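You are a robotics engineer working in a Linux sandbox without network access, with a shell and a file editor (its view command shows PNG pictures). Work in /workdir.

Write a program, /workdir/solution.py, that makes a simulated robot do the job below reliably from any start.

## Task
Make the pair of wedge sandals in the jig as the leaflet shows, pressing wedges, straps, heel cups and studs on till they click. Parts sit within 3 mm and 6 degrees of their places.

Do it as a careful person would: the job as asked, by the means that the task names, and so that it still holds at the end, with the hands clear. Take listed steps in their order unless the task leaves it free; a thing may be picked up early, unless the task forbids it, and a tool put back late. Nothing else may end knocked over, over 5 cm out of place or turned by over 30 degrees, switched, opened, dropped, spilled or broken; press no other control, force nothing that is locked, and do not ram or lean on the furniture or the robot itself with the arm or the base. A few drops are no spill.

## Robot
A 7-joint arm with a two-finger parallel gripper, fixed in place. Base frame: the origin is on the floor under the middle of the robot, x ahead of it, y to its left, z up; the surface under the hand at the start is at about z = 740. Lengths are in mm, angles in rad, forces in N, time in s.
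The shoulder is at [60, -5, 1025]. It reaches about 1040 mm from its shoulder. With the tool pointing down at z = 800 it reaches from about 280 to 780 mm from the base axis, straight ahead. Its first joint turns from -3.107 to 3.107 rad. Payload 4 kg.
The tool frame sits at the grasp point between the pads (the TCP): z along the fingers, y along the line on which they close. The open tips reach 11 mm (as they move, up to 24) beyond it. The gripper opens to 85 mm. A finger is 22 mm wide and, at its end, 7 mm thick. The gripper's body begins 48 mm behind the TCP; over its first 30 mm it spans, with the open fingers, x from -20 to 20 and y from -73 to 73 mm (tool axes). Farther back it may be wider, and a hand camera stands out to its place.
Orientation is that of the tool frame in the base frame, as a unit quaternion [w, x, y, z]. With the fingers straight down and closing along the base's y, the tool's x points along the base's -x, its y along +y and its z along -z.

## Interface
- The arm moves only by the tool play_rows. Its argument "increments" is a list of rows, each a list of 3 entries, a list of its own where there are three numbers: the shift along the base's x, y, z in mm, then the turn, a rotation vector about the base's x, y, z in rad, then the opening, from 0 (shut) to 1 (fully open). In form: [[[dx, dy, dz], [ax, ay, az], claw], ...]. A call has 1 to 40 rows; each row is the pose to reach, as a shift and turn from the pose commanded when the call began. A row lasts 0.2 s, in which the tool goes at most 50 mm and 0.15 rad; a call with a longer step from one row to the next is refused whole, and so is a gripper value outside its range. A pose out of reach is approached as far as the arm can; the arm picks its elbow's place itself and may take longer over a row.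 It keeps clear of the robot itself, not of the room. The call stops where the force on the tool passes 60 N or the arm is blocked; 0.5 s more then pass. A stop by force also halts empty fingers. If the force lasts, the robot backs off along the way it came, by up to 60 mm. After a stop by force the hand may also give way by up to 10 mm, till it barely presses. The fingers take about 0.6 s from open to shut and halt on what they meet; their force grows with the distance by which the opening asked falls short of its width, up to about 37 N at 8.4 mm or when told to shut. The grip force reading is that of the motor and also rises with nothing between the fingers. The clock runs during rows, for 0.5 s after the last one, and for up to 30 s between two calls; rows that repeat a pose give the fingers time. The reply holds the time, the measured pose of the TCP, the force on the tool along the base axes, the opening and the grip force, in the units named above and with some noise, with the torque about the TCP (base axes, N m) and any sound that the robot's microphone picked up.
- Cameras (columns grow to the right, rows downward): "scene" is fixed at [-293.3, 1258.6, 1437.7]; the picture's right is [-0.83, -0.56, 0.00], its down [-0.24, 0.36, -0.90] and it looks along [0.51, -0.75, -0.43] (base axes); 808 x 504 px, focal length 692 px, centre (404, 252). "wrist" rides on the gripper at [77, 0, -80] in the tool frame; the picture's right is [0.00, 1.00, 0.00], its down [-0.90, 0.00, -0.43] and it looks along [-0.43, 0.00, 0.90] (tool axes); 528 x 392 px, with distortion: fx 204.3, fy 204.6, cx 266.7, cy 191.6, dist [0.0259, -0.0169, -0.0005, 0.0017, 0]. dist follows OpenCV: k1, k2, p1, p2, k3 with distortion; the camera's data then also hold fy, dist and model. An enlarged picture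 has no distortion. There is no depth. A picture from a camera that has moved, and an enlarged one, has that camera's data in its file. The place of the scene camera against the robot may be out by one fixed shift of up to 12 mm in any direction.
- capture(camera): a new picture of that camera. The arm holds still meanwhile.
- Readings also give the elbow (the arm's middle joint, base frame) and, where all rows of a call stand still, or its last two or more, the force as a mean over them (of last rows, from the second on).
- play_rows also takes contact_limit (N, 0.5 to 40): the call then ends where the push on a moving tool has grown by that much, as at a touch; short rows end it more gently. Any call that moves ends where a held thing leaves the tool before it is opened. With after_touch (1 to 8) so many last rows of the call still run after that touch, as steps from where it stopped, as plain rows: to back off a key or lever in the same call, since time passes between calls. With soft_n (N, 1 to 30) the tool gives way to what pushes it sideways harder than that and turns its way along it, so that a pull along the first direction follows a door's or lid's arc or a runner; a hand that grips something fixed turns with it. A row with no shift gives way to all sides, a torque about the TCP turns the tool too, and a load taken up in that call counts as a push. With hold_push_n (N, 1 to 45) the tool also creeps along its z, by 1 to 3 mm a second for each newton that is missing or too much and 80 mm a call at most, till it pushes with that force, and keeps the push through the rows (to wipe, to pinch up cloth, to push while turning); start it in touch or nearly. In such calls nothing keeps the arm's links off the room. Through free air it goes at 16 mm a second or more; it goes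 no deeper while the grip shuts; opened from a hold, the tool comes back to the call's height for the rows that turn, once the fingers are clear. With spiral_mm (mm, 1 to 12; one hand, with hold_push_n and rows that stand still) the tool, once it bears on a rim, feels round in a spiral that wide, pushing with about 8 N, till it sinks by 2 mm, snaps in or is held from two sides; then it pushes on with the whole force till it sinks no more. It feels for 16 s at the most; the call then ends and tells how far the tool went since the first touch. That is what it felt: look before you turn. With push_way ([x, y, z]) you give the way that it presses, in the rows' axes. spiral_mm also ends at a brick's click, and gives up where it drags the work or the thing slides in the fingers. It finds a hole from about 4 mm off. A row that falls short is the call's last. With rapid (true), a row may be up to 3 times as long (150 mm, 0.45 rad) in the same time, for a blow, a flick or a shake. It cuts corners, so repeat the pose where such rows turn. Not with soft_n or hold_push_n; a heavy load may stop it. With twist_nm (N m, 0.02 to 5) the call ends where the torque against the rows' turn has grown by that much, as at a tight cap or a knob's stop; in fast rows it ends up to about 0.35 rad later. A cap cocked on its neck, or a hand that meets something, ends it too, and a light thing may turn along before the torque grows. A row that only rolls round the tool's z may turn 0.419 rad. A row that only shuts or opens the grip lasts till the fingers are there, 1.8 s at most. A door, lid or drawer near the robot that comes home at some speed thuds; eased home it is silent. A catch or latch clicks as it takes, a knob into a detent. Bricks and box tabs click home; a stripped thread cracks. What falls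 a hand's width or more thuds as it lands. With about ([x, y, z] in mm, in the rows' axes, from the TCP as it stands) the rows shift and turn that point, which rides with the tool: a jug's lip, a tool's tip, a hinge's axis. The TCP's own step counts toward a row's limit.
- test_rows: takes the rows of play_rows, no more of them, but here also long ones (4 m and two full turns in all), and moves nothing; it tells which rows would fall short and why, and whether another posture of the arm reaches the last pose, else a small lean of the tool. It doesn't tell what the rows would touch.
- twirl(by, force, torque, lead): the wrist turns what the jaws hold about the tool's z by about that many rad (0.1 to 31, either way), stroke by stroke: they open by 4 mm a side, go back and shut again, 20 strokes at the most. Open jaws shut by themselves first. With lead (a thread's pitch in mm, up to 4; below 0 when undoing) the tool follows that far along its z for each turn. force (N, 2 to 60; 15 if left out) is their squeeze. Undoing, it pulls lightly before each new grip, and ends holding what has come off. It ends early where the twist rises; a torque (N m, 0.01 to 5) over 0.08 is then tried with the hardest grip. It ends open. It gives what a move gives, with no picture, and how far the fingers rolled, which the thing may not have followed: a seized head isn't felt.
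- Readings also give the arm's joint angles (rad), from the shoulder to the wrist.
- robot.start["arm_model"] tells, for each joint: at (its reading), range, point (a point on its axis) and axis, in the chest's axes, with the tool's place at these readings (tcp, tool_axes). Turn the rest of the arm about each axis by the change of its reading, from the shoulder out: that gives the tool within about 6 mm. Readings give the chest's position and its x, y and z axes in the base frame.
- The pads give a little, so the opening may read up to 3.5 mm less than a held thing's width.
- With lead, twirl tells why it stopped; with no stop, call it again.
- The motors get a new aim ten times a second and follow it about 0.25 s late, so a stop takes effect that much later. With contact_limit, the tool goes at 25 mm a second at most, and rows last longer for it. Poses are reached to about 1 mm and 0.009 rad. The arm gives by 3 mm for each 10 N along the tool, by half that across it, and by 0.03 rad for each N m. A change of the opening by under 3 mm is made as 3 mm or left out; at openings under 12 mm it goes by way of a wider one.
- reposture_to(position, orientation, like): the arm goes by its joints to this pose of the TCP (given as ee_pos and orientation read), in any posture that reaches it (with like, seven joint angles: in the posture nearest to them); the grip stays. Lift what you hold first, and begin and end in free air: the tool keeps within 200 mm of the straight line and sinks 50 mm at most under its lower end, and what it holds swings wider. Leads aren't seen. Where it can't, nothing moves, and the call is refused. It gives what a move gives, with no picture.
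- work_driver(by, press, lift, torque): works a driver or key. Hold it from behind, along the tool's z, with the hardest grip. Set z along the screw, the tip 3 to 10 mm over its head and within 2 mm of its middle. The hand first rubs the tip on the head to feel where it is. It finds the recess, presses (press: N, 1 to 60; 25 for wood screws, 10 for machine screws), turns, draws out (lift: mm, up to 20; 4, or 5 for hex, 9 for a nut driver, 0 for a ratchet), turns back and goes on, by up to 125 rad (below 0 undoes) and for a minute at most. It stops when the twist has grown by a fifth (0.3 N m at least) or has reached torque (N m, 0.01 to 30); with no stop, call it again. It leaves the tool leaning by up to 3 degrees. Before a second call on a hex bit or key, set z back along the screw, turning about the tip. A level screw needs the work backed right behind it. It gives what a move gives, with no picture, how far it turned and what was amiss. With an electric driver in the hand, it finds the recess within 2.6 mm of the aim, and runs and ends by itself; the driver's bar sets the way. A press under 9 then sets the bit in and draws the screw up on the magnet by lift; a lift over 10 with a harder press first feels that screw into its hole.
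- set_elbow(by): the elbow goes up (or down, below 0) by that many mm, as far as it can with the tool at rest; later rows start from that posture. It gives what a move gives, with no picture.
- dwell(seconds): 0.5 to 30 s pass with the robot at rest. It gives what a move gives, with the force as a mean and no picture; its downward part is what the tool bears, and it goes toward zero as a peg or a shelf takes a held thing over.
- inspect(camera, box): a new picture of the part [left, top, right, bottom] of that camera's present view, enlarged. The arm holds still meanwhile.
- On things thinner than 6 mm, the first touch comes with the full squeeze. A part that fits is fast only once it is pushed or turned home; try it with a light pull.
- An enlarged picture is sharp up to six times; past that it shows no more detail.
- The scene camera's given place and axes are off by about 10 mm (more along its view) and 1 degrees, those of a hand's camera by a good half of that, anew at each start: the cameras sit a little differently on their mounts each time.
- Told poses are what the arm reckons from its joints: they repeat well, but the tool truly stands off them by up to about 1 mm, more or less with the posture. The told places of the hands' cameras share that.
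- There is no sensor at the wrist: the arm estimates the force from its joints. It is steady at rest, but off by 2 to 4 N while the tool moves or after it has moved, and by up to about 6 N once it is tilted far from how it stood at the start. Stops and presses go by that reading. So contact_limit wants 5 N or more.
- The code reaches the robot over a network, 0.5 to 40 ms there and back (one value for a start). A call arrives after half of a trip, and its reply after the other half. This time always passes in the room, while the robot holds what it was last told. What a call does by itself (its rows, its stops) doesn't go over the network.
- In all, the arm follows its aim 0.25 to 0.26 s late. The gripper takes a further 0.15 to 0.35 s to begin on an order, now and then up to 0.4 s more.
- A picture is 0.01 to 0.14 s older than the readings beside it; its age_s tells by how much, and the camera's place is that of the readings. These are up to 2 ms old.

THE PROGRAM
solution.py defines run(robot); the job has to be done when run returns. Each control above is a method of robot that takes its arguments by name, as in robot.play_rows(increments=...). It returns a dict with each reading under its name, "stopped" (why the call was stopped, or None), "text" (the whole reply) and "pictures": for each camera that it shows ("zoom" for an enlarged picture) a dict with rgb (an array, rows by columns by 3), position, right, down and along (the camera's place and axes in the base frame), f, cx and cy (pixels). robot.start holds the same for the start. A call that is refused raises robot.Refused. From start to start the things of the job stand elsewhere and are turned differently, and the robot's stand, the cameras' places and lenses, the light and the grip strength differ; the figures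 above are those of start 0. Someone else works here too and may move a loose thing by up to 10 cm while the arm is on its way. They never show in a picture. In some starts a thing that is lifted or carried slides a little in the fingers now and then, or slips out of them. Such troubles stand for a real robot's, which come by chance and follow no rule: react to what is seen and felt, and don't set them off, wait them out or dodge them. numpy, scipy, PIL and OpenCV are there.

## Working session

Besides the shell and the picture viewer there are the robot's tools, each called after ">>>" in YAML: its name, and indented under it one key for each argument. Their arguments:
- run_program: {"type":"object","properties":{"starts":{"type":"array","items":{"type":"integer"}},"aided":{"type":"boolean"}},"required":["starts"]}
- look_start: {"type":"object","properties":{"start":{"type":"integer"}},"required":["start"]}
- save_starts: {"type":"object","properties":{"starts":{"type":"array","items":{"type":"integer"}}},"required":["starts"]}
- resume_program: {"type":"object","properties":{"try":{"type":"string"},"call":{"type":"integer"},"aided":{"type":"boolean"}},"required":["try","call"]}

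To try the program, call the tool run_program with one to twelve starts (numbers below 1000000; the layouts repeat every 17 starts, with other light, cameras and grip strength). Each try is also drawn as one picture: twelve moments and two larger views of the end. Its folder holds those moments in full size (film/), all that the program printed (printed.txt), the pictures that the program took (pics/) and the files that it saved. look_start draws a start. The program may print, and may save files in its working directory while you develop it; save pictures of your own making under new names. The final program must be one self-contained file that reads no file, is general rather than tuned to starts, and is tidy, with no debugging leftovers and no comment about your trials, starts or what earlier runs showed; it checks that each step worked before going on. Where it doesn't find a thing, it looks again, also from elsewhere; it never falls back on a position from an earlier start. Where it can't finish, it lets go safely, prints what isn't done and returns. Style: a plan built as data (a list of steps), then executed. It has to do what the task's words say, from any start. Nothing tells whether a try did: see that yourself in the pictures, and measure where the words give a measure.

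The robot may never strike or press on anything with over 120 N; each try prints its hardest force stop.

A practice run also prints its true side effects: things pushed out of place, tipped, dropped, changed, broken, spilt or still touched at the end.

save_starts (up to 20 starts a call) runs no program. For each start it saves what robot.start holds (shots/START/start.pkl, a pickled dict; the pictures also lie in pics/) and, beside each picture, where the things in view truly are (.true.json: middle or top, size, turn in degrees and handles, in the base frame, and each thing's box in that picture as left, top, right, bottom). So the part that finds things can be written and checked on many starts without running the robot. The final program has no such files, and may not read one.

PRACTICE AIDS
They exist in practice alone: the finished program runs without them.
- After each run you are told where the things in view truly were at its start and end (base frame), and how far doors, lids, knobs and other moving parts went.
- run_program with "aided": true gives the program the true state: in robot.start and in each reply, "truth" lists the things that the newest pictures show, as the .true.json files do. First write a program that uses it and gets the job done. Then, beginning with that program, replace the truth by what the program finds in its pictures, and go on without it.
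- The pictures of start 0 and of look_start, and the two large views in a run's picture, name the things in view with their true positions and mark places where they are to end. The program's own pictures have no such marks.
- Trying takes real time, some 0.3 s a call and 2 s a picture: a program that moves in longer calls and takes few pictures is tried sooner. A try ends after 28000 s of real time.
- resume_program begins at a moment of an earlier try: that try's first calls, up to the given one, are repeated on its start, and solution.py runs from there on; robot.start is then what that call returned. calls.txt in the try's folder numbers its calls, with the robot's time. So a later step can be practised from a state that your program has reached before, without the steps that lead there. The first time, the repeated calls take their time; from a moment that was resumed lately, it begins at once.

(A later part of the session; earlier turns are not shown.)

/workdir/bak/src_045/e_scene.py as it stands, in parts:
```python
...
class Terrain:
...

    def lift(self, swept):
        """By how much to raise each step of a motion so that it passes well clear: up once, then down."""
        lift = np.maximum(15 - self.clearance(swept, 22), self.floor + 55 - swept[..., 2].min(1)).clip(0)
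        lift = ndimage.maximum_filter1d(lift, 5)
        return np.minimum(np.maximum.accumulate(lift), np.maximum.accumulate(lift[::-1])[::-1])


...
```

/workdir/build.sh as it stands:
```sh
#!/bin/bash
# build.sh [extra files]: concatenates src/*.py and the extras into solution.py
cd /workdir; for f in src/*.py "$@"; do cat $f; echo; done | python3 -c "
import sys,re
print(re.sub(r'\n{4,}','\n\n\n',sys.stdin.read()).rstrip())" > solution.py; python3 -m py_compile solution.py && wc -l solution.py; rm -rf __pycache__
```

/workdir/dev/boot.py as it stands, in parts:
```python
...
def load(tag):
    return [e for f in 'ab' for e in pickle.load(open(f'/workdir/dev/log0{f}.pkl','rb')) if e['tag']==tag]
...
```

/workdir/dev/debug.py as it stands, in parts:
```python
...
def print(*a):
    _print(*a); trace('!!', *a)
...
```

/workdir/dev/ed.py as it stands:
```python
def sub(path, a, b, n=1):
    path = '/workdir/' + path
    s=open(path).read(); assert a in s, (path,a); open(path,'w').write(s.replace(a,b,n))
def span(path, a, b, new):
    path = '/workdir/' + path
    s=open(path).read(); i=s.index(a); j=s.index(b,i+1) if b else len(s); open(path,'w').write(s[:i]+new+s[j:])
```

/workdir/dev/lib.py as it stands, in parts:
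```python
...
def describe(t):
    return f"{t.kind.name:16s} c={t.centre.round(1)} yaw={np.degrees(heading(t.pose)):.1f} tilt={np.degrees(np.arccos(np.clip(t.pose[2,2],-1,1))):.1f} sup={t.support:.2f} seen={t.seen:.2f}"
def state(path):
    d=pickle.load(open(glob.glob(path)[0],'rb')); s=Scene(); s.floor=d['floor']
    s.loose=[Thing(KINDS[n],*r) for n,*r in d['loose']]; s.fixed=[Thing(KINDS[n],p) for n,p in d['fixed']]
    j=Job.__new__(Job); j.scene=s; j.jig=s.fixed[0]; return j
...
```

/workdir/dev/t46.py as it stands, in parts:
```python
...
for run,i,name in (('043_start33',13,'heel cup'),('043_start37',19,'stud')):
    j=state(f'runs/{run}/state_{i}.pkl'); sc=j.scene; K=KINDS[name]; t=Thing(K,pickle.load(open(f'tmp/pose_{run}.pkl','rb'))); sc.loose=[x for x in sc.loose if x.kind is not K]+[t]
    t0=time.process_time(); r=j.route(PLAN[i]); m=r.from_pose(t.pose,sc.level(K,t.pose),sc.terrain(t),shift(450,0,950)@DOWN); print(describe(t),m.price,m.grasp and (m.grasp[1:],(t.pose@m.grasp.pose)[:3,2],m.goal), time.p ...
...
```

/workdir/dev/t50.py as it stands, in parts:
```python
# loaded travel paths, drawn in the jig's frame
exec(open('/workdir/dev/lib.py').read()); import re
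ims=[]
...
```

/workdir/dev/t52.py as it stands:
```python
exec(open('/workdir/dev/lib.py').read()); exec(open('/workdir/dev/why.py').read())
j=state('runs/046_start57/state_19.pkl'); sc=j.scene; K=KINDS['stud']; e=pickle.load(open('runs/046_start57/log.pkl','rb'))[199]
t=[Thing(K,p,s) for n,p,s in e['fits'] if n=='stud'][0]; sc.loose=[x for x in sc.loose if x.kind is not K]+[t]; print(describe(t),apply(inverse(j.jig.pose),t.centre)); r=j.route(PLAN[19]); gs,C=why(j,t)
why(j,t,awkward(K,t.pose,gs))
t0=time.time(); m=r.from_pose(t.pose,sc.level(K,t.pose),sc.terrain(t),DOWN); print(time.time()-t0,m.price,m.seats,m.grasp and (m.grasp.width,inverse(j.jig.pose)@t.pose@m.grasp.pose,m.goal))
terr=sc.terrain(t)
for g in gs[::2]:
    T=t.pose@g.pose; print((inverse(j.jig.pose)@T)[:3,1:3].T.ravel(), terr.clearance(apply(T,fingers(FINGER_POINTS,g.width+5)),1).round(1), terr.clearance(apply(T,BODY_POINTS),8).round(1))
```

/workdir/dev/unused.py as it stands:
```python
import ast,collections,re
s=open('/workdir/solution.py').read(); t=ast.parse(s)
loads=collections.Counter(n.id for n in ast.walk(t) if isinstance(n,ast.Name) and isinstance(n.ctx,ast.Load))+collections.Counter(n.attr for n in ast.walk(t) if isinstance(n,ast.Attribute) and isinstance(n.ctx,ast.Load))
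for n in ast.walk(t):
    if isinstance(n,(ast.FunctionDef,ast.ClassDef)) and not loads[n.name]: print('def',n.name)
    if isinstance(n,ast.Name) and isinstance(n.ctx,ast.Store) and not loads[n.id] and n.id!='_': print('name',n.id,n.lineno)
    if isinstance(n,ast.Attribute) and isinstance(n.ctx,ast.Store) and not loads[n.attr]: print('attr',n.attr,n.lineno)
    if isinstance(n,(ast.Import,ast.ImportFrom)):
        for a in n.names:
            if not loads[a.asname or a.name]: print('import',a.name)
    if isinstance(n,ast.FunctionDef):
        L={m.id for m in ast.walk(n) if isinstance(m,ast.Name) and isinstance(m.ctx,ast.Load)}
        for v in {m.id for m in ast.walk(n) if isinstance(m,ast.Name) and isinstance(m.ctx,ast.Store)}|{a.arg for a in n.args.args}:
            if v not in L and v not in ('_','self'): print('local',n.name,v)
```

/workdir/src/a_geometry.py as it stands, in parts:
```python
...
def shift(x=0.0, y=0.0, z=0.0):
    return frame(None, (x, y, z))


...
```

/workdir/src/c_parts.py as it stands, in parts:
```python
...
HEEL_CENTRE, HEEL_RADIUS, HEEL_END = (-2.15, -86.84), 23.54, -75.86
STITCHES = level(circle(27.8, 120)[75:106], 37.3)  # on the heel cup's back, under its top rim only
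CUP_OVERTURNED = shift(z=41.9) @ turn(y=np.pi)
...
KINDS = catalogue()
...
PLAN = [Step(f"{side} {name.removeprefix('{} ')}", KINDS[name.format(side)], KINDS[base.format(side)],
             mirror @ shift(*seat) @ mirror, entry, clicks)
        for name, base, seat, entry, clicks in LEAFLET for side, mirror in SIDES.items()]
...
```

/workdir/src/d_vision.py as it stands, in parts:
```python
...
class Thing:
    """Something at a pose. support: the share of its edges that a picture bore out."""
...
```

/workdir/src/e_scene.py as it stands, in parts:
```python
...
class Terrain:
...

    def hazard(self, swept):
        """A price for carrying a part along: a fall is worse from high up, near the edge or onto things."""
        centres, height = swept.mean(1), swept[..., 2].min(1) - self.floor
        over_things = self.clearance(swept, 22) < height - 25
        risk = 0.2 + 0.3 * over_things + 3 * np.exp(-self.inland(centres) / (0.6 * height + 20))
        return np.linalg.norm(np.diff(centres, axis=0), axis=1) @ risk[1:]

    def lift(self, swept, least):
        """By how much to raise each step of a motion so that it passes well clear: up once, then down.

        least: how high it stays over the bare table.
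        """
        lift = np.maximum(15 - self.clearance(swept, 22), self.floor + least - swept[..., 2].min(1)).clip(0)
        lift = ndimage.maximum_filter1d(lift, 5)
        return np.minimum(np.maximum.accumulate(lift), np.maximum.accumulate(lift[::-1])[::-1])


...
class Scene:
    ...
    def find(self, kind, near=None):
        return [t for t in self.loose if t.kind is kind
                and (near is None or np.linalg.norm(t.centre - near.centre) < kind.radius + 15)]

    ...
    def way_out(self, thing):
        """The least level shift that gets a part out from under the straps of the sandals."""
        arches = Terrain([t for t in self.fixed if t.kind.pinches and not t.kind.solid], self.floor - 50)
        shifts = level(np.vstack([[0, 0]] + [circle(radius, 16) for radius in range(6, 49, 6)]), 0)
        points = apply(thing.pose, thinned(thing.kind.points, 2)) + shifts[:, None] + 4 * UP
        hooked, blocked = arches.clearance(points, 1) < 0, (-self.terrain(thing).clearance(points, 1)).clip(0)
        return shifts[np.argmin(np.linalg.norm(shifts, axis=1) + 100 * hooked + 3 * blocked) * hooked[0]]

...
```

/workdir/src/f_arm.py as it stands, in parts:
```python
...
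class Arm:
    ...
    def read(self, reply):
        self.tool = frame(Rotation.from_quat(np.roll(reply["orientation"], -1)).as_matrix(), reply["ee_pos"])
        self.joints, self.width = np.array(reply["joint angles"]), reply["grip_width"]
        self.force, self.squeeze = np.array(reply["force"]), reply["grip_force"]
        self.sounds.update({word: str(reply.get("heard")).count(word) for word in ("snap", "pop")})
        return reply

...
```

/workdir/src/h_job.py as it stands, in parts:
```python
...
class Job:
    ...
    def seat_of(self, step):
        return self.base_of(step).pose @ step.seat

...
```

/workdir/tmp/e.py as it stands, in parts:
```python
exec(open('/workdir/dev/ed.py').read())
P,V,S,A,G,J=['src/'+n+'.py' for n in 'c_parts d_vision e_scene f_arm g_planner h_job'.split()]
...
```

```bash
cd /workdir && sed -n 130,400p src/e_scene.py; cat dev/debug.py
```

```text
        sight, rise = centre - view.pose[:3, 3], apply(rest, kind.centre)[2] - centre[2]
        return shift(*sight[:2] * rise / min(sight[2], -50)) @ rest

    def check(self, view, kind, guess, reach, without=None):
        """Fits a guess to the view: at rest or, if that is clearly better, propped up in any way.

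        A tiny thing that may have fallen looks much the same however it lies, so all ways are tried.
        The support is nil where the colour is not there.
        """
        screens, guesses = self.screens(view, kind, guess, without), [guess]
        if kind.tiny and kind in self.upset:
            guesses += [shift(*apply(guess, kind.centre)) @ rest @ shift(*-kind.centre)
                        for down in [*kind.downs, *kind.falls] for rest in kind.facings(down, 0.5)]
        thing = best_first(view.refine(kind, self.grounded(view, kind, pose), FLAT, reach, screens)
                           for pose in guesses)[0]
        if kind.pinches and not (kind.tiny and thing.support > LIKELY):
            free = view.refine(kind, guess, FREE, reach, screens)
            sunk = apply(free.pose, kind.corners)[:, 2].min() < self.floor - 3
            if not sunk and free.support > thing.support + 0.04:
                rest = kind.resting(free.pose, self.level(kind, free.pose))
                thing, free.pose = free, rest if mismatch(kind, rest, free.pose) < 2.6 else free.pose
        if view.filling(thing, screens) < (FILLED if thing.support < SURE else FILLED / 2):
            thing.support = 0.0
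        return thing

    def furnish(self, view, jig):
        """Finds the leaflet and the shoe box behind the jig, which the hand has to keep clear of."""
        evidence = (1 - 2 * view.likeness("table")) * view.table_top()
        places = apply(jig, [(x, 430, -JIG_THICKNESS) for x in range(-600, 601, 200)])
        for kind in FURNITURE:
            guesses = [(score, pose) for place in places
                       for score, pose in view.guesses(kind, evidence, place, 130)
                       if any(abs(heading(inverse(jig) @ pose @ s)) < 0.7 for s in kind.symmetries)]
            thing = view.search(kind, sorted(guesses, key=lambda item: -item[0]), FLAT)
            if thing:
                self.fixed.append(thing)
                evidence = evidence * (1 - view.silhouette(thing.triangles))

    def update(self, view, lost=None, suspect=None):
        """Follows the known things in the view, drops those that are gone and adds new ones.

        The suspect, like all that fit poorly, has to hold out against other readings of the picture.
        Gives the parts of the sort `lost` that have turned up.
        """
        doubted = []
        self.upset.add(lost)
        for thing in list(self.loose):
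            if view.inside(view.pixels(apply(thing.pose, thing.kind.corners))).mean() < 0.5:
                continue
            again = self.check(view, thing.kind, thing.pose, 3, thing)
            if again.seen < max(0.5, thing.seen - 0.3):
                continue
            if again.support < SURE:
                reach = 7 if thing.kind.pinches else 20
                again = best_first([again, self.check(view, thing.kind, thing.pose, reach, thing)])[0]
            if again.support >= LIKELY:
                thing.pose, thing.seen = again.pose, again.seen
            thing.support = 0.0 if self.spent(thing.kind) else again.support
            if thing.support < (SURE if thing.kind.pinches else POOR) or thing is suspect:
                self.loose.remove(thing)
                doubted.append(thing)
        found = self.discover(view)

        def turned_up():
            return [t for t in found if t.kind is lost
                    and not any(t.kind is old.kind and overlap(t, old) for old in doubted)]

        if lost and not turned_up():
            found += self.hunt(view, lost)
        for thing in doubted:
            rivals = [t for t in self.loose if t.kind.pinches and overlap(t, thing)]
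            if thing.support > POOR and all(t.support < thing.support + 0.03 for t in rivals):
                self.loose = [t for t in self.loose if t not in rivals] + [thing]
            elif not any(t.kind is thing.kind for t in found):
                (self.gone if thing.kind.pinches else self.loose).append(thing)
        found = [t for t in found if t in self.loose]
        return turned_up()

    def discover(self, view):
        """Explains patches of colour that no known thing covers, the largest kinds first."""
        table_top = view.table_top()
        masks, found = {t: grown(view.silhouette(t.triangles), 2) > 0 for t in self.loose + self.fixed}, []
        kinds = sorted((k for k in LOOSE_KINDS if not self.spent(k)), key=lambda kind: -kind.area)
        for colour, large in dict.fromkeys((k.colour, k.radius > 140) for k in kinds):
            failed = np.zeros(view.shape, bool)
            while True:
                known = [mask for t, mask in masks.items() if colour == "wood" or not is_board(t.kind)]
                free = table_top & ~np.any([np.zeros(view.shape, bool)] + known, 0)
                wanted = [k for k in kinds if (k.colour, k.radius > 140) == (colour, large)
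                          and (k.pinches or not any(t.kind is k for t in masks))]
                patch = largest_patch(free & ~failed & (view.likeness(colour) > 0.5))
                pixels = np.argwhere(patch)[:, ::-1]
                wanted = [k for k in wanted if view.area(pixels, self.floor) > 0.3 * k.area]
                if not wanted:
                    break
                evidence = (2 * grown(view.likeness(colour), 1) - 1) * free
                new = self.explain(view, wanted, pixels, evidence)
                masks.update({t: grown(view.silhouette(t.triangles), 2) > 0 for t in new})
                self.loose += new
                found += new
                if not any((masks[t] & patch).any() for t in new):
                    failed |= patch
        return found

    def explain(self, view, kinds, pixels, evidence):
        """The thing that fits best to a patch of colour, if any fits."""
        guesses = []
        for kind in kinds:
            ground = view.on_level(pixels, self.floor + min(kind.radius / 4, 12))[:, :2]
            spot, extent = [*(ground.min(0) + ground.max(0)) / 2, self.floor], np.ptp(ground, axis=0).max()
            tilts = kind.falls if kind in self.upset else []
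            ranked = view.guesses(kind, evidence, spot, max(kind.radius, extent - kind.radius) / 2, tilts)
            centre = apply(ranked[0][1], kind.centre)[:2]
            if np.linalg.norm(centre - spot[:2]) > 15:
                ranked = view.guesses(kind, evidence, [*centre, self.floor], 0.4 * kind.radius, tilts)
            guesses += [(score, kind, pose) for score, pose in distinct(kind, ranked, 4 + len(tilts))]
        best = max(score for score, _, _ in guesses)
        rough = [view.fit(kind, pose, FLAT, 3 + kind.radius / 15, self.screens(view, kind, pose))
                 for score, kind, pose in guesses if score > max(0.2, best - 0.25)]
        rough = best_first(t for t in rough if t.support > 0.15)[:3]
        things = [self.check(view, t.kind, t.pose, 3 + t.kind.radius / 25) for t in rough]
        things = [t for t in things if t.seen > (0.55 if t.kind.pinches else 0.3)]
        return self.best_of(t for t in things if t.credible)

    def best_of(self, things):
        """The best of the things that there is room for, as a list of one or none."""
        for thing in best_first(things):
            if not any(overlap(thing, other) for other in self.loose + self.fixed):
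                return [thing]
        return []

    def expected(self, view, colour):
        """How well the known things account for each pixel, should it have this colour."""
        expected = np.zeros(view.shape, np.float32)
        for thing in sorted(self.fixed + self.loose, key=lambda t: t.pose[2, 3] if t.kind.pinches else 0):
            alike = thing.kind.colour == colour or thing.kind in FURNITURE
            mask = grown(view.silhouette(thing.triangles), 2 * alike) > 0
            own = np.maximum(view.likeness(thing.kind.colour)[mask], alike)
            expected[mask] = own if thing.kind.solid else np.maximum(own, expected[mask])
        return np.maximum(expected, ~view.table_top())

    def hunt(self, view, kind):
        """Looks for a part that has fallen: turned in any way, and also on top of other things."""
        likeness, expected = view.likeness(kind.colour), self.expected(view, kind.colour)
        evidence = (grown(likeness, 1) * (2 - expected) - 1) * view.open
        surprise, terrain = likeness * (1 - expected), self.terrain()
        tilts = kind.falls + [down for down in directions(40) if down[2] < -0.8 or not kind.solid]
        left, things = surprise > 0.5, []
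        for _ in range(4):
            patch = left & largest_patch(grown(left.astype(np.uint8), 2) > 0)
            pixels, left = np.argwhere(patch)[:, ::-1], left & ~patch
            settled = self.best_of(t for t in things if t.support > SURE)
            if settled or view.area(pixels, self.floor) < 0.15 * kind.area:
                break
            for z in self.floor + np.array([0, 25, 55]):
                spot = [*view.on_level(pixels, z + min(kind.radius / 2, 15)).mean(0)[:2], z]
                ranked = view.guesses(kind, evidence, spot, 0.7 * kind.radius, tilts)
                rough = [view.fit(kind, pose, FREE, 3 + kind.radius / 10, self.screens(view, kind, pose))
                         for score, pose in distinct(kind, ranked, 20) if score > 0.2]
                rough = sorted(rough, key=lambda t: -t.support * t.seen)[:5]
                things += [t for t in (self.check(view, kind, guess.pose, 3) for guess in rough)
                           if t.seen > 0.4 and t.support > 0.55
                           and view.filling(t, self.screens(view, kind, t.pose), surprise) > FILLED / 2
                           and terrain.clearance(apply(t.pose, kind.corners), 4) < 15]
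        found = self.best_of(things)
        self.loose += found
        return found


def is_board(kind):
    return kind.colour == "wood" and not kind.pinches


def largest_patch(mask):
    count, labels, stats, _ = cv2.connectedComponentsWithStats(mask.astype(np.uint8))
    return mask & (labels == 1 + np.argmax(stats[1:, 4])) if count > 1 else mask


def mismatch(kind, a, b):
    """How far the points of a thing lie apart in two poses, at most, its symmetry aside."""
    corners = kind.corners[::5]
    return min(np.linalg.norm(apply(a @ symmetry, corners) - apply(b, corners), axis=1).max()
               for symmetry in kind.symmetries)


def distinct(kind, ranked, count=4):
    """The best of the ranked guesses that differ clearly."""
    chosen = []
    for score, pose in ranked:
        if len(chosen) < count and all(mismatch(kind, pose, other) > kind.radius / 4 for _, other in chosen):
            chosen.append((score, pose))
    return chosen


def overlap(a, b):
    """Whether two things claim the same room."""
    if np.linalg.norm(a.centre - b.centre) > a.kind.radius + b.kind.radius:
        return False
    small, large = sorted((a, b), key=lambda t: t.kind.radius)
    if large.kind in FURNITURE:
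        x, y, _ = apply(inverse(large.pose), small.centre) - large.kind.centre
        margin = 8 if small.kind.colour == large.kind.colour else -3
        return bool((np.abs([x, y]) < np.ptp(large.kind.corners, axis=0)[:2] / 2 + margin).all())
    points = apply(small.pose, small.kind.points[::1 + len(small.kind.points) // 300])
    if large.kind.solid:
        depth = depth_in(large, points[:, None] + level(circle(3, 4), 0)).min(1)
        above_bottom = apply(inverse(large.pose), points)[:, 2] > large.kind.corners[:, 2].min() + 1
        if ((depth > 3) & above_bottom).mean() > 0.1:
            return True
    tree = cKDTree(apply(large.pose, large.kind.points[::1 + len(large.kind.points) // 8000]))
    near = np.isfinite(tree.query(points, distance_upper_bound=2.5)[0]).mean()
    return near > (0.6 if is_board(large.kind) else 0.3)

# ---- DEBUG
import pickle, time as _time, traceback, os
np.set_printoptions(precision=2, suppress=True, linewidth=200)
LOG = []
_trace = open('trace.txt', 'w', buffering=1)
def trace(*a):
    _print(*a, file=_trace)
def describe(t):
    return f"{t.kind.name:16s} c={t.centre.round(1)} yaw={np.degrees(heading(t.pose)):.1f} tilt={np.degrees(np.arccos(np.clip(t.pose[2,2],-1,1))):.1f} sup={t.support:.2f} seen={t.seen:.2f}"
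def dpose(p):
    return f"{p[:3,3].round(2)} {np.degrees(rotation_vector(p)).round(2)}"
SKIP = ('stopped','text','time','ee_pos','orientation','force','moment','grip_width','grip_force','joint angles','elbow','chest position','chest axes','pictures','truth')
class Spy:
    def __init__(s, robot):
        s.robot, s.start, s.Refused, s.n, s.t = robot, robot.start, robot.Refused, 0, 0.
    def __getattr__(s, name):
        def call(**kw):
            r = getattr(s.robot, name)(**kw); s.n += 1; s.last = r; s.t = r.get('time', s.t)
            if name != 'inspect':
                extra = {k: v for k, v in r.items() if k not in SKIP and 'stops so far' not in k and 'allow' not in k and not k.startswith('stopped') and k != 'mean force'}
                opts = {k: v for k, v in kw.items() if k not in ('increments','position','orientation','like')}
                inc = kw.get('increments'); d = f" d={np.round(inc[-1][0],1)}" if inc else ''
                trace(f"   #{s.n} {s.t:.1f}s {name[:4]}[{len(inc or [])}]{d} {opts or ''} p={r['ee_pos']} F={r['force']} w={r['grip_width']}/{r['grip_force']:.0f} {'q='+str(np.round(r['joint angles'],1)) if len(inc or [0]*9)>7 and not opts else ''} {(r['stopped'] or '')[:60]} {extra or ''}")
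            return r
        return call
_view = Arm.view
def view_logged(self, points=None):
    v = _view(self, points); r = self.robot.last
    e = dict(n=self.robot.n, pic=r['pictures']['zoom'], tool=self.tool, mount=self.mount, width=self.width, fingers=v.fingers.astype(np.float32), blue=v.blue, q=self.joints, fits=[])
    LOG.append(e); v.entry = e; trace(f"   #{self.robot.n} view {len(LOG)-1} f={v.f:.0f}")
    return v
Arm.view = view_logged
_cal = calibrated
def calibrated(sightings, mount):
    m, j, e = _cal(sightings, mount); d = inverse(mount) @ m
    trace('CAL', [round(float(s.support), 2) for _, s in sightings], d[:3, 3], rotation_vector(d) * 1e3, 'jig', j[:3, 3], rotation_vector(j) * 57.3, 'worst', round(e, 1))
    return m, j, e
def _wrap(cls, name, before=None, after=None):
    f = getattr(cls, name, None)
    if f is None: return
    def g(self, *a, **k):
        memo = before(self, *a, **k) if before else None
        r = f(self, *a, **k)
        if after: after(self, r, memo, *a, **k)
        return r
    setattr(cls, name, g)
def _upd(self, r, old, view, *a, **k):
    view.entry['fits'] += [(t.kind.name, t.pose, t.support) for t in self.loose]
    for t in self.loose:
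        if t not in old: trace('      + ' + describe(t))
        elif mismatch(t.kind, old[t], t.pose) > 3: trace(f'      ~ {mismatch(t.kind, old[t], t.pose):.1f} ' + describe(t))
    for t in old:
        if t not in self.loose: trace('      - ' + describe(t))
_wrap(Scene, 'hunt', lambda self, v, k: _time.process_time(), lambda self, r, t0, v, k: trace(f'      HUNT {k.name} {_time.process_time()-t0:.0f}s', [describe(t) for t in r]))
_wrap(Scene, 'update', lambda self, *a, **k: {t: t.pose for t in self.loose}, _upd)
def _load(self, view, old, *a, **k):
    l = self.arm.load; view.entry['fits'].append((l.kind.name, self.arm.tool @ l.pose, l.support))
    trace(f'      load sup={l.support:.2f} moved {(l.pose[:3,3]-old[:3,3]).round(2)} {np.degrees(rotation_vector(l.pose @ inverse(old))).round(1)}')
_wrap(Job, 'check_load', lambda self, *a, **k: self.arm.load.pose, _load)
def _corr(self, r, memo, view, step, part):
    seat = self.base_of(step).pose @ step.seat
    trace('      base', dpose(inverse(seat) @ r @ seat))
_wrap(Job, 'correction', None, _corr)
_fit = View.fit
def _corr_fit(self, kind, guess, spread, *a):
    t = _fit(self, kind, guess, spread, *a)
    if spread is LEVEL: trace(f'      levelfit {kind.name} sup={t.support:.2f} seen={t.seen:.2f} off={kind.offset(guess, t.pose):.1f}'); self.entry['fits'].append((kind.name, t.pose, t.support))
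    return t
View.fit = _corr_fit
_wrap(Job, 'reach_for', lambda self, t, g: trace(f'  PICK {describe(t)} w={g.width:.1f} lean={np.degrees(np.arccos(-(t.pose@g.pose)[2,2].clip(-1,1))):.0f} goal={(t.pose@g.pose)[:3,3]}'))
_wrap(Job, 'rest', lambda self, m: trace(f'  REST {dpose(m.goal)} price={m.price:.1f} goal={(m.goal@m.grasp.pose)[:3,3]}'))
_wrap(Job, 'aim', None, lambda self, r, memo, *a: trace('  AIM REPLAN') if r is None else trace(f'  AIMED goal={r[:3,3]} off {(self.arm.tool[:3,3]-r[:3,3]).round(2)} {np.degrees(rotation_vector(self.arm.tool@inverse(r))).round(2)}'))
def _obs(self, r, memo, step, seat):
    LOG[-1]['fits'].append((r.kind.name, r.pose, r.support))
    trace(f'  SEEN {dpose(inverse(seat) @ r.pose)} mis={r.kind.offset(seat, r.pose):.1f} sup={r.support:.2f}')
_wrap(Job, 'observe', None, _obs)
def snapshot(job, tag):
    a = job.arm
    pickle.dump(dict(n=a.robot.n, mount=a.mount, blue=a.blue, lens=a.lens, opening=a.opening, floor=job.scene.floor,
        loose=[(t.kind.name, t.pose, t.support, t.seen) for t in job.scene.loose], fixed=[(t.kind.name, t.pose) for t in job.scene.fixed]), open(f'state_{tag}.pkl', 'wb'))
def restore(robot, path):
    d = pickle.load(open(path, 'rb'))
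    start = dict(robot.start); start['pictures'] = {'wrist': d['lens']}
    spy = Spy(robot); spy.start = start; spy.n = d['n']
    job = Job(spy); a = job.arm; a.mount, a.blue, a.opening = d['mount'], d['blue'], d['opening']
    job.scene.floor = d['floor']; job.scene.loose = [Thing(KINDS[n], *r) for n, *r in d['loose']]; job.scene.fixed = [Thing(KINDS[n], p) for n, p in d['fixed']]
    job.jig = job.scene.fixed[0]
    return job
def _do(self, step):
    i = [s.title for s in PLAN].index(step.title); snapshot(self, i)
    trace(f'STEP {i} {step.title} call={self.arm.robot.n} t={self.arm.robot.t:.0f} cpu={_time.process_time():.0f}')
_wrap(Job, 'do', _do)
_print = print
def print(*a):
    _print(*a); trace('!!', *a)
def dump():
    pickle.dump(LOG, open('log.pkl', 'wb'))
```

```bash
cd /workdir && cp bak/src_045/f_arm.py src/f_arm.py && python3 - <<'E'
exec(open('dev/ed.py').read())
import re
s=open('src/e_scene.py').read(); o=open('bak/src_045/e_scene.py').read()
a=s.index('    def hazard(self, swept):'); b=s.index('        lift = ndimage.maximum_filter1d')
c=o.index('    def lift(self, swept):'); d=o.index('        lift = ndimage.maximum_filter1d')
open('src/e_scene.py','w').write(s[:a]+o[c:d]+s[b:])
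E
diff -r bak/src_045 src
cat > dev/t53.py <<'E'
exec(open('/workdir/dev/lib.py').read())
j=state('runs/046_start62/state_12.pkl'); sc=j.scene; K=KINDS['heel cup']
L=pickle.load(open('runs/046_start62/log.pkl','rb'))
for i in range(144,149):
    for n,p,s in L[i]['fits']:
        if n=='heel cup' and p[2,3]>790:
            t=Thing(K,p,s); sc.loose.append(t); t0=time.time(); print(i,describe(t),sc.way_out(t),round(time.time()-t0,2)); sc.loose.remove(t)
# normal picks and seats
for run in ('046_start55','046_start58'):
  for i,step in enumerate(PLAN):
    j=state(f'runs/{run}/state_{i}.pkl'); sc=j.scene; t0=time.time()
    out=[sc.way_out(t) for t in sc.find(step.kind)]
    t=Thing(step.kind,j.seat_of(step)); sc.loose.append(t)
    t2=Thing(step.kind,shift(z=4)@j.seat_of(step))
    w=sc.way_out(t); sc.loose[-1]=t2
    print(run,i,step.title,np.abs(out).max(),w,sc.way_out(t2),round(time.time()-t0,2))
E
python3 dev/t53.py
```

```text
diff -r bak/src_045/c_parts.py src/c_parts.py
277c277
<     across = [Pinch((0, 0, 6), (*axis, 0), 20, 3.5) for axis in circle(1, 12)[:6]]
---
>     across = [Pinch((0, 0, 6), (*axis, 0), 20, 3.5) for axis in circle(1, 24)[:12]]
diff -r bak/src_045/e_scene.py src/e_scene.py
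101a102,109
>     def way_out(self, thing):
>         """The least level shift that gets a part out from under the straps of the sandals."""
>         arches = Terrain([t for t in self.fixed if t.kind.pinches and not t.kind.solid], self.floor - 50)
>         shifts = level(np.vstack([[0, 0]] + [circle(radius, 16) for radius in range(6, 49, 6)]), 0)
>         points = apply(thing.pose, thinned(thing.kind.points, 2)) + shifts[:, None] + 4 * UP
>         hooked, blocked = arches.clearance(points, 1) < 0, (-self.terrain(thing).clearance(points, 1)).clip(0)
>         return shifts[np.argmin(np.linalg.norm(shifts, axis=1) + 100 * hooked + 3 * blocked) * hooked[0]]
> 
diff -r bak/src_045/g_planner.py src/g_planner.py
64c64
< def awkward(kind, grasps):
---
> def awkward(kind, pose, grasps):
69a70,73
>     def off_centre(grasp, by):
>         tool = pose @ grasp.pose
>         return grasp._replace(pose=inverse(pose) @ shift(*by * unit(np.cross(tool[:3, 1], UP))) @ tool)
> 
70a75
>     steep = [grasp._replace(price=grasp.price + 4) for grasp in narrow if (pose @ grasp.pose)[2, 2] < -0.95]
72c77
<     return narrow + sliding
---
>     return narrow + sliding + [off_centre(grasp, by) for grasp in steep for by in (-8, -4, 4, 8)]
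188c193
<             more = sum(self.rest_grasps, own) + awkward(self.kind, own)
---
>             more = sum(self.rest_grasps, own) + awkward(self.kind, pose, own)
diff -r bak/src_045/h_job.py src/h_job.py
232a233
>         way_out = self.scene.way_out(thing)
239a241,242
>         if way_out.any():
>             arm.line(shift(*way_out + 3 * UP) @ arm.aim, 5)
144 heel cup         c=[382.4 110.2 821.9] yaw=-133.5 tilt=88.3 sup=0.89 seen=1.00 [-8.49  8.49  0.  ] 0.16
145 heel cup         c=[383.8 110.7 823.2] yaw=-133.8 tilt=87.7 sup=0.83 seen=1.00 [-11.09   4.59   0.  ] 0.12
146 heel cup         c=[383.9 110.1 822.2] yaw=-133.5 tilt=88.2 sup=0.83 seen=1.00 [-11.09   4.59   0.  ] 0.12
046_start55 0 left outsole 0.0 [0. 0. 0.] [0. 0. 0.] 0.62
046_start55 1 right outsole 0.0 [0. 0. 0.] [0. 0. 0.] 0.54
046_start55 2 left midsole 0.0 [0. 0. 0.] [0. 0. 0.] 0.47
046_start55 3 right midsole 0.0 [0. 0. 0.] [0. 0. 0.] 0.49
046_start55 4 left wedge 0.0 [0. 0. 0.] [0. 0. 0.] 0.77
046_start55 5 right wedge 0.0 [0. 0. 0.] [0. 0. 0.] 0.7Traceback (most recent call last):
  File "/workdir/dev/t53.py", line 16, in <module>
    print(run,i,step.title,np.abs(out).max(),w,sc.way_out(t2),round(time.time()-t0,2))
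                           ~~~~~~~~~~~~~~~^^
    return umr_maximum(a, axis, None, out, keepdims, initial, where)
ValueError: zero-size array to reduction operation maximum which has no identity
```

```bash
cd /workdir && sed -i 's/np.abs(out).max()/np.abs(out+[np.zeros(3)]).max()/' dev/t53.py && python3 dev/t53.py | tail -36; sed -n 746,775p runs/046_start62/trace.txt | cut -c1-230
```

```text
046_start55 4 left wedge 0.0 [0. 0. 0.] [0. 0. 0.] 0.8
046_start55 5 right wedge 0.0 [0. 0. 0.] [0. 0. 0.] 0.77
046_start55 6 left toe strap 0.0 [0. 0. 0.] [0. 0. 0.] 0.22
046_start55 7 right toe strap 0.0 [0. 0. 0.] [0. 0. 0.] 0.36
046_start55 8 left narrow strap 0.0 [0. 0. 0.] [0. 0. 0.] 0.47
046_start55 9 right narrow strap 0.0 [0. 0. 0.] [0. 0. 0.] 0.24
046_start55 10 left instep strap 0.0 [0. 0. 0.] [0. 0. 0.] 0.49
046_start55 11 right instep strap 0.0 [0. 0. 0.] [0. 0. 0.] 0.39
046_start55 12 left heel cup 0.0 [0. 0. 0.] [0. 0. 0.] 0.55
046_start55 13 right heel cup 0.0 [0. 0. 0.] [0. 0. 0.] 0.38
046_start55 14 left large flower 0.0 [ 16.97 -16.97   0.  ] [ 16.97 -16.97   0.  ] 0.44
046_start55 15 right large flower 0.0 [24.  0.  0.] [24.  0.  0.] 0.31
046_start55 16 left small flower 0.0 [16.63  6.89  0.  ] [16.63  6.89  0.  ] 0.42
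046_start55 17 right small flower 0.0 [16.63  6.89  0.  ] [16.63  6.89  0.  ] 0.32
046_start55 18 left stud 0.0 [11.09  4.59  0.  ] [0. 0. 0.] 0.43
046_start55 19 right stud 0.0 [11.09  4.59  0.  ] [0. 0. 0.] 0.31
046_start58 0 left outsole 0.0 [0. 0. 0.] [0. 0. 0.] 0.59
046_start58 1 right outsole 0.0 [0. 0. 0.] [0. 0. 0.] 0.53
046_start58 2 left midsole 0.0 [0. 0. 0.] [0. 0. 0.] 0.49
046_start58 3 right midsole 0.0 [0. 0. 0.] [0. 0. 0.] 0.5
046_start58 4 left wedge 0.0 [0. 0. 0.] [0. 0. 0.] 0.81
046_start58 5 right wedge 0.0 [0. 0. 0.] [0. 0. 0.] 0.79
046_start58 6 left toe strap 0.0 [0. 0. 0.] [0. 0. 0.] 0.34
046_start58 7 right toe strap 0.0 [0. 0. 0.] [0. 0. 0.] 0.36
046_start58 8 left narrow strap 0.0 [0. 0. 0.] [0. 0. 0.] 0.53
046_start58 9 right narrow strap 0.0 [0. 0. 0.] [0. 0. 0.] 0.39
046_start58 10 left instep strap 0.0 [0. 0. 0.] [0. 0. 0.] 0.48
046_start58 11 right instep strap 0.0 [0. 0. 0.] [0. 0. 0.] 0.38
046_start58 12 left heel cup 0.0 [0. 0. 0.] [0. 0. 0.] 0.5
046_start58 13 right heel cup 0.0 [0. 0. 0.] [0. 0. 0.] 0.37
046_start58 14 left large flower 0.0 [24.  0.  0.] [24.  0.  0.] 0.43
046_start58 15 right large flower 0.0 [24.  0.  0.] [24.  0.  0.] 0.35
046_start58 16 left small flower 0.0 [ 0. 18.  0.] [12.73 12.73  0.  ] 0.45
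046_start58 17 right small flower 0.0 [16.63  6.89  0.  ] [16.63  6.89  0.  ] 0.3
046_start58 18 left stud 0.0 [11.09  4.59  0.  ] [0. 0. 0.] 0.43
046_start58 19 right stud 0.0 [11.09  4.59  0.  ] [0. 0. 0.] 0.32
      HUNT heel cup 17s ['heel cup         c=[382.4 110.2 821.9] yaw=-133.5 tilt=88.3 sup=0.89 seen=0.96']
      + heel cup         c=[382.4 110.2 821.9] yaw=-133.5 tilt=88.3 sup=0.89 seen=0.96
   #542 1057.3s play[11] d=[ 69.2  11.6 -37. ]  p=[382.1, 111.4, 949.1] F=[0.5, -0.7, -1.0] w=70.0/0 q=[-0.2  0.6 -1.1  1.8  0.7  1.5  0.2]  
   #543 view 145 f=484
   #544 1063.8s play[9] d=[-28.8  -1.1 -49.3]  p=[353.6, 110.3, 899.8] F=[0.1, -3.2, -0.1] w=19.6/0 q=[ 0.4  0.7 -1.   2.3  1.2  1.5  0.1]  
   #545 view 146 f=433
  PICK heel cup         c=[383.9 110.1 822.2] yaw=-133.5 tilt=88.2 sup=0.83 seen=1.00 w=9.5 lean=45 goal=[353.52 109.82 839.38]
   #546 1066.9s play[2] d=[  0.2  -0.5 -12.8]  p=[352.8, 109.8, 887.0] F=[0.6, -3.2, 0.7] w=19.6/0   
   #547 view 147 f=783
   #548 1069.8s play[11] d=[  0.1   0.  -47.6] {'contact_limit': 6} p=[353.7, 109.4, 839.7] F=[0.2, -1.4, -0.9] w=19.6/0   
   #549 1071.4s play[1] d=[0. 0. 0.]  p=[353.8, 109.8, 841.6] F=[-1.0, -1.5, 2.7] w=6.9/45   
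   #550 1072.7s play[4] d=[ 0.  0. 25.]  p=[353.8, 109.9, 864.2] F=[-1.7, -2.5, -4.4] w=6.9/45   
   #551 1077.5s play[21] d=[121.8 241.9 -38.4]  p=[475.1, 351.2, 825.9] F=[0.7, 0.3, 0.5] w=6.9/45 q=[-0.1  1.4 -1.3  1.2  0.6  1.3  1.5]  
   #552 1078.4s play[2] d=[  0.1   0.1 -24.4]  p=[475.0, 351.4, 801.2] F=[0.2, -1.2, 1.0] w=6.9/45   
   #553 view 148 f=746
      load sup=0.70 moved [ 0.95  2.17 -2.35] [-2.7 -0.3  0.7]
  REST [484.08 375.51 740.41] [   0.    0. -120.] price=7.8 goal=[475.42 351.07 781.63]
   #554 1081.1s play[2] d=[-0.1 -0.6 -7.7]  p=[475.0, 351.0, 793.9] F=[0.7, -1.9, 0.2] w=6.9/45   
   #555 1083.3s play[8] d=[  0.1   0.  -16.1] {'contact_limit': 6} p=[475.3, 351.2, 782.3] F=[1.0, -1.6, 1.4] w=6.9/45  stopped in row 8: the force on the tool changed by as much a 
   #556 1084.6s play[1] d=[0. 0. 0.]  p=[475.3, 351.2, 782.4] F=[1.1, -1.8, 0.7] w=20.0/0   
   #557 1086.1s play[5] d=[ 0.   0.  45.7]  p=[475.4, 350.7, 827.7] F=[0.4, -0.9, -1.2] w=20.0/0   
   #558 1092.3s play[21] d=[ 8.3 19.6  5.9]  p=[484.0, 371.2, 834.5] F=[2.3, -2.0, 0.1] w=65.9/0 q=[ 0.5  0.8 -0.3  1.3  0.2  1.  -1.3]  
   #559 1093.2s play[2] d=[2.  3.9 3.8]  p=[485.5, 374.4, 837.9] F=[1.0, -1.7, 0.4] w=65.9/0   
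   #560 view 149 f=456
   #561 1098.9s play[21] d=[-37.2   2.3  36.1]  p=[448.2, 376.7, 874.0] F=[1.5, -2.6, -1.8] w=65.9/0 q=[ 0.7  0.8 -0.6  1.6  1.1  1.2  0.5]  
   #562 1100.2s play[4] d=[-5.  10.1  9.8]  p=[443.7, 387.6, 883.5] F=[1.7, -1.9, -1.4] w=65.9/0   
   #563 view 150 f=1050
   #564 1106.4s play[21] d=[ 35.2 -16.6 -46.7]  p=[479.2, 370.1, 837.4] F=[1.1, -2.6, 0.4] w=65.9/0 q=[ 0.6  0.8 -0.3  1.4  0.4  1.  -1.2]  
   #565 1107.5s play[3] d=[6.3 4.4 0.1]  p=[485.3, 375.0, 837.4] F=[-0.9, -1.9, -0.6] w=65.9/0   
  PICK heel cup         c=[475.3 379.6 760.7] yaw=-116.1 tilt=0.1 sup=0.83 seen=1.00 w=55.6 lean=0 goal=[485.05 374.79 777.56]
```

```bash
cd /workdir && cp bak/src_045/e_scene.py bak/src_045/h_job.py src/ && diff -r bak/src_045 src; ./build.sh && python3 dev/unused.py; awk 'length>110' src/*.py; python3 dev/t52.py 2>&1 | head -20; cp solution.py bak/solution_047.py; mkdir -p bak/src_047; cp src/*.py bak/src_047/
```

```text
diff -r bak/src_045/c_parts.py src/c_parts.py
277c277
<     across = [Pinch((0, 0, 6), (*axis, 0), 20, 3.5) for axis in circle(1, 12)[:6]]
---
>     across = [Pinch((0, 0, 6), (*axis, 0), 20, 3.5) for axis in circle(1, 24)[:12]]
diff -r bak/src_045/g_planner.py src/g_planner.py
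64c64
< def awkward(kind, grasps):
---
> def awkward(kind, pose, grasps):
69a70,73
>     def off_centre(grasp, by):
>         tool = pose @ grasp.pose
>         return grasp._replace(pose=inverse(pose) @ shift(*by * unit(np.cross(tool[:3, 1], UP))) @ tool)
> 
70a75
>     steep = [grasp._replace(price=grasp.price + 4) for grasp in narrow if (pose @ grasp.pose)[2, 2] < -0.95]
72c77
<     return narrow + sliding
---
>     return narrow + sliding + [off_centre(grasp, by) for grasp in steep for by in (-8, -4, 4, 8)]
188c193
<             more = sum(self.rest_grasps, own) + awkward(self.kind, own)
---
>             more = sum(self.rest_grasps, own) + awkward(self.kind, pose, own)
2150 solution.py
def __init__
def __add__
def __init__
def __init__
def __init__
def __init__
def __init__
def __init__
def __init__
def __init__
stud             c=[391.9 486.6 756.2] yaw=-2.7 tilt=0.0 sup=0.90 seen=1.00 [-16.96 112.85   6.46]
264 grasps, level 749.7110552269163
selff 264 only blocker 0
selfb 240 only blocker 0
lean 264 only blocker 0
reach 162 only blocker 0
tips 0 only blocker 10
body 51 only blocker 0
all 0
816 grasps, level 749.7110552269163
selff 800 only blocker 0
selfb 792 only blocker 0
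lean 816 only blocker 0
reach 572 only blocker 0
tips 28 only blocker 43
body 143 only blocker 25
all 3
0.6663901805877686 15.831154042116959 True (np.float64(14.899999999999991), array([[  0.72,   0.67,  -0.17,  -8.91],
       [  0.66,  -0.74,  -0.15, 120.16],
       [ -0.23,  -0.  ,  -0.97,  26.95],
```

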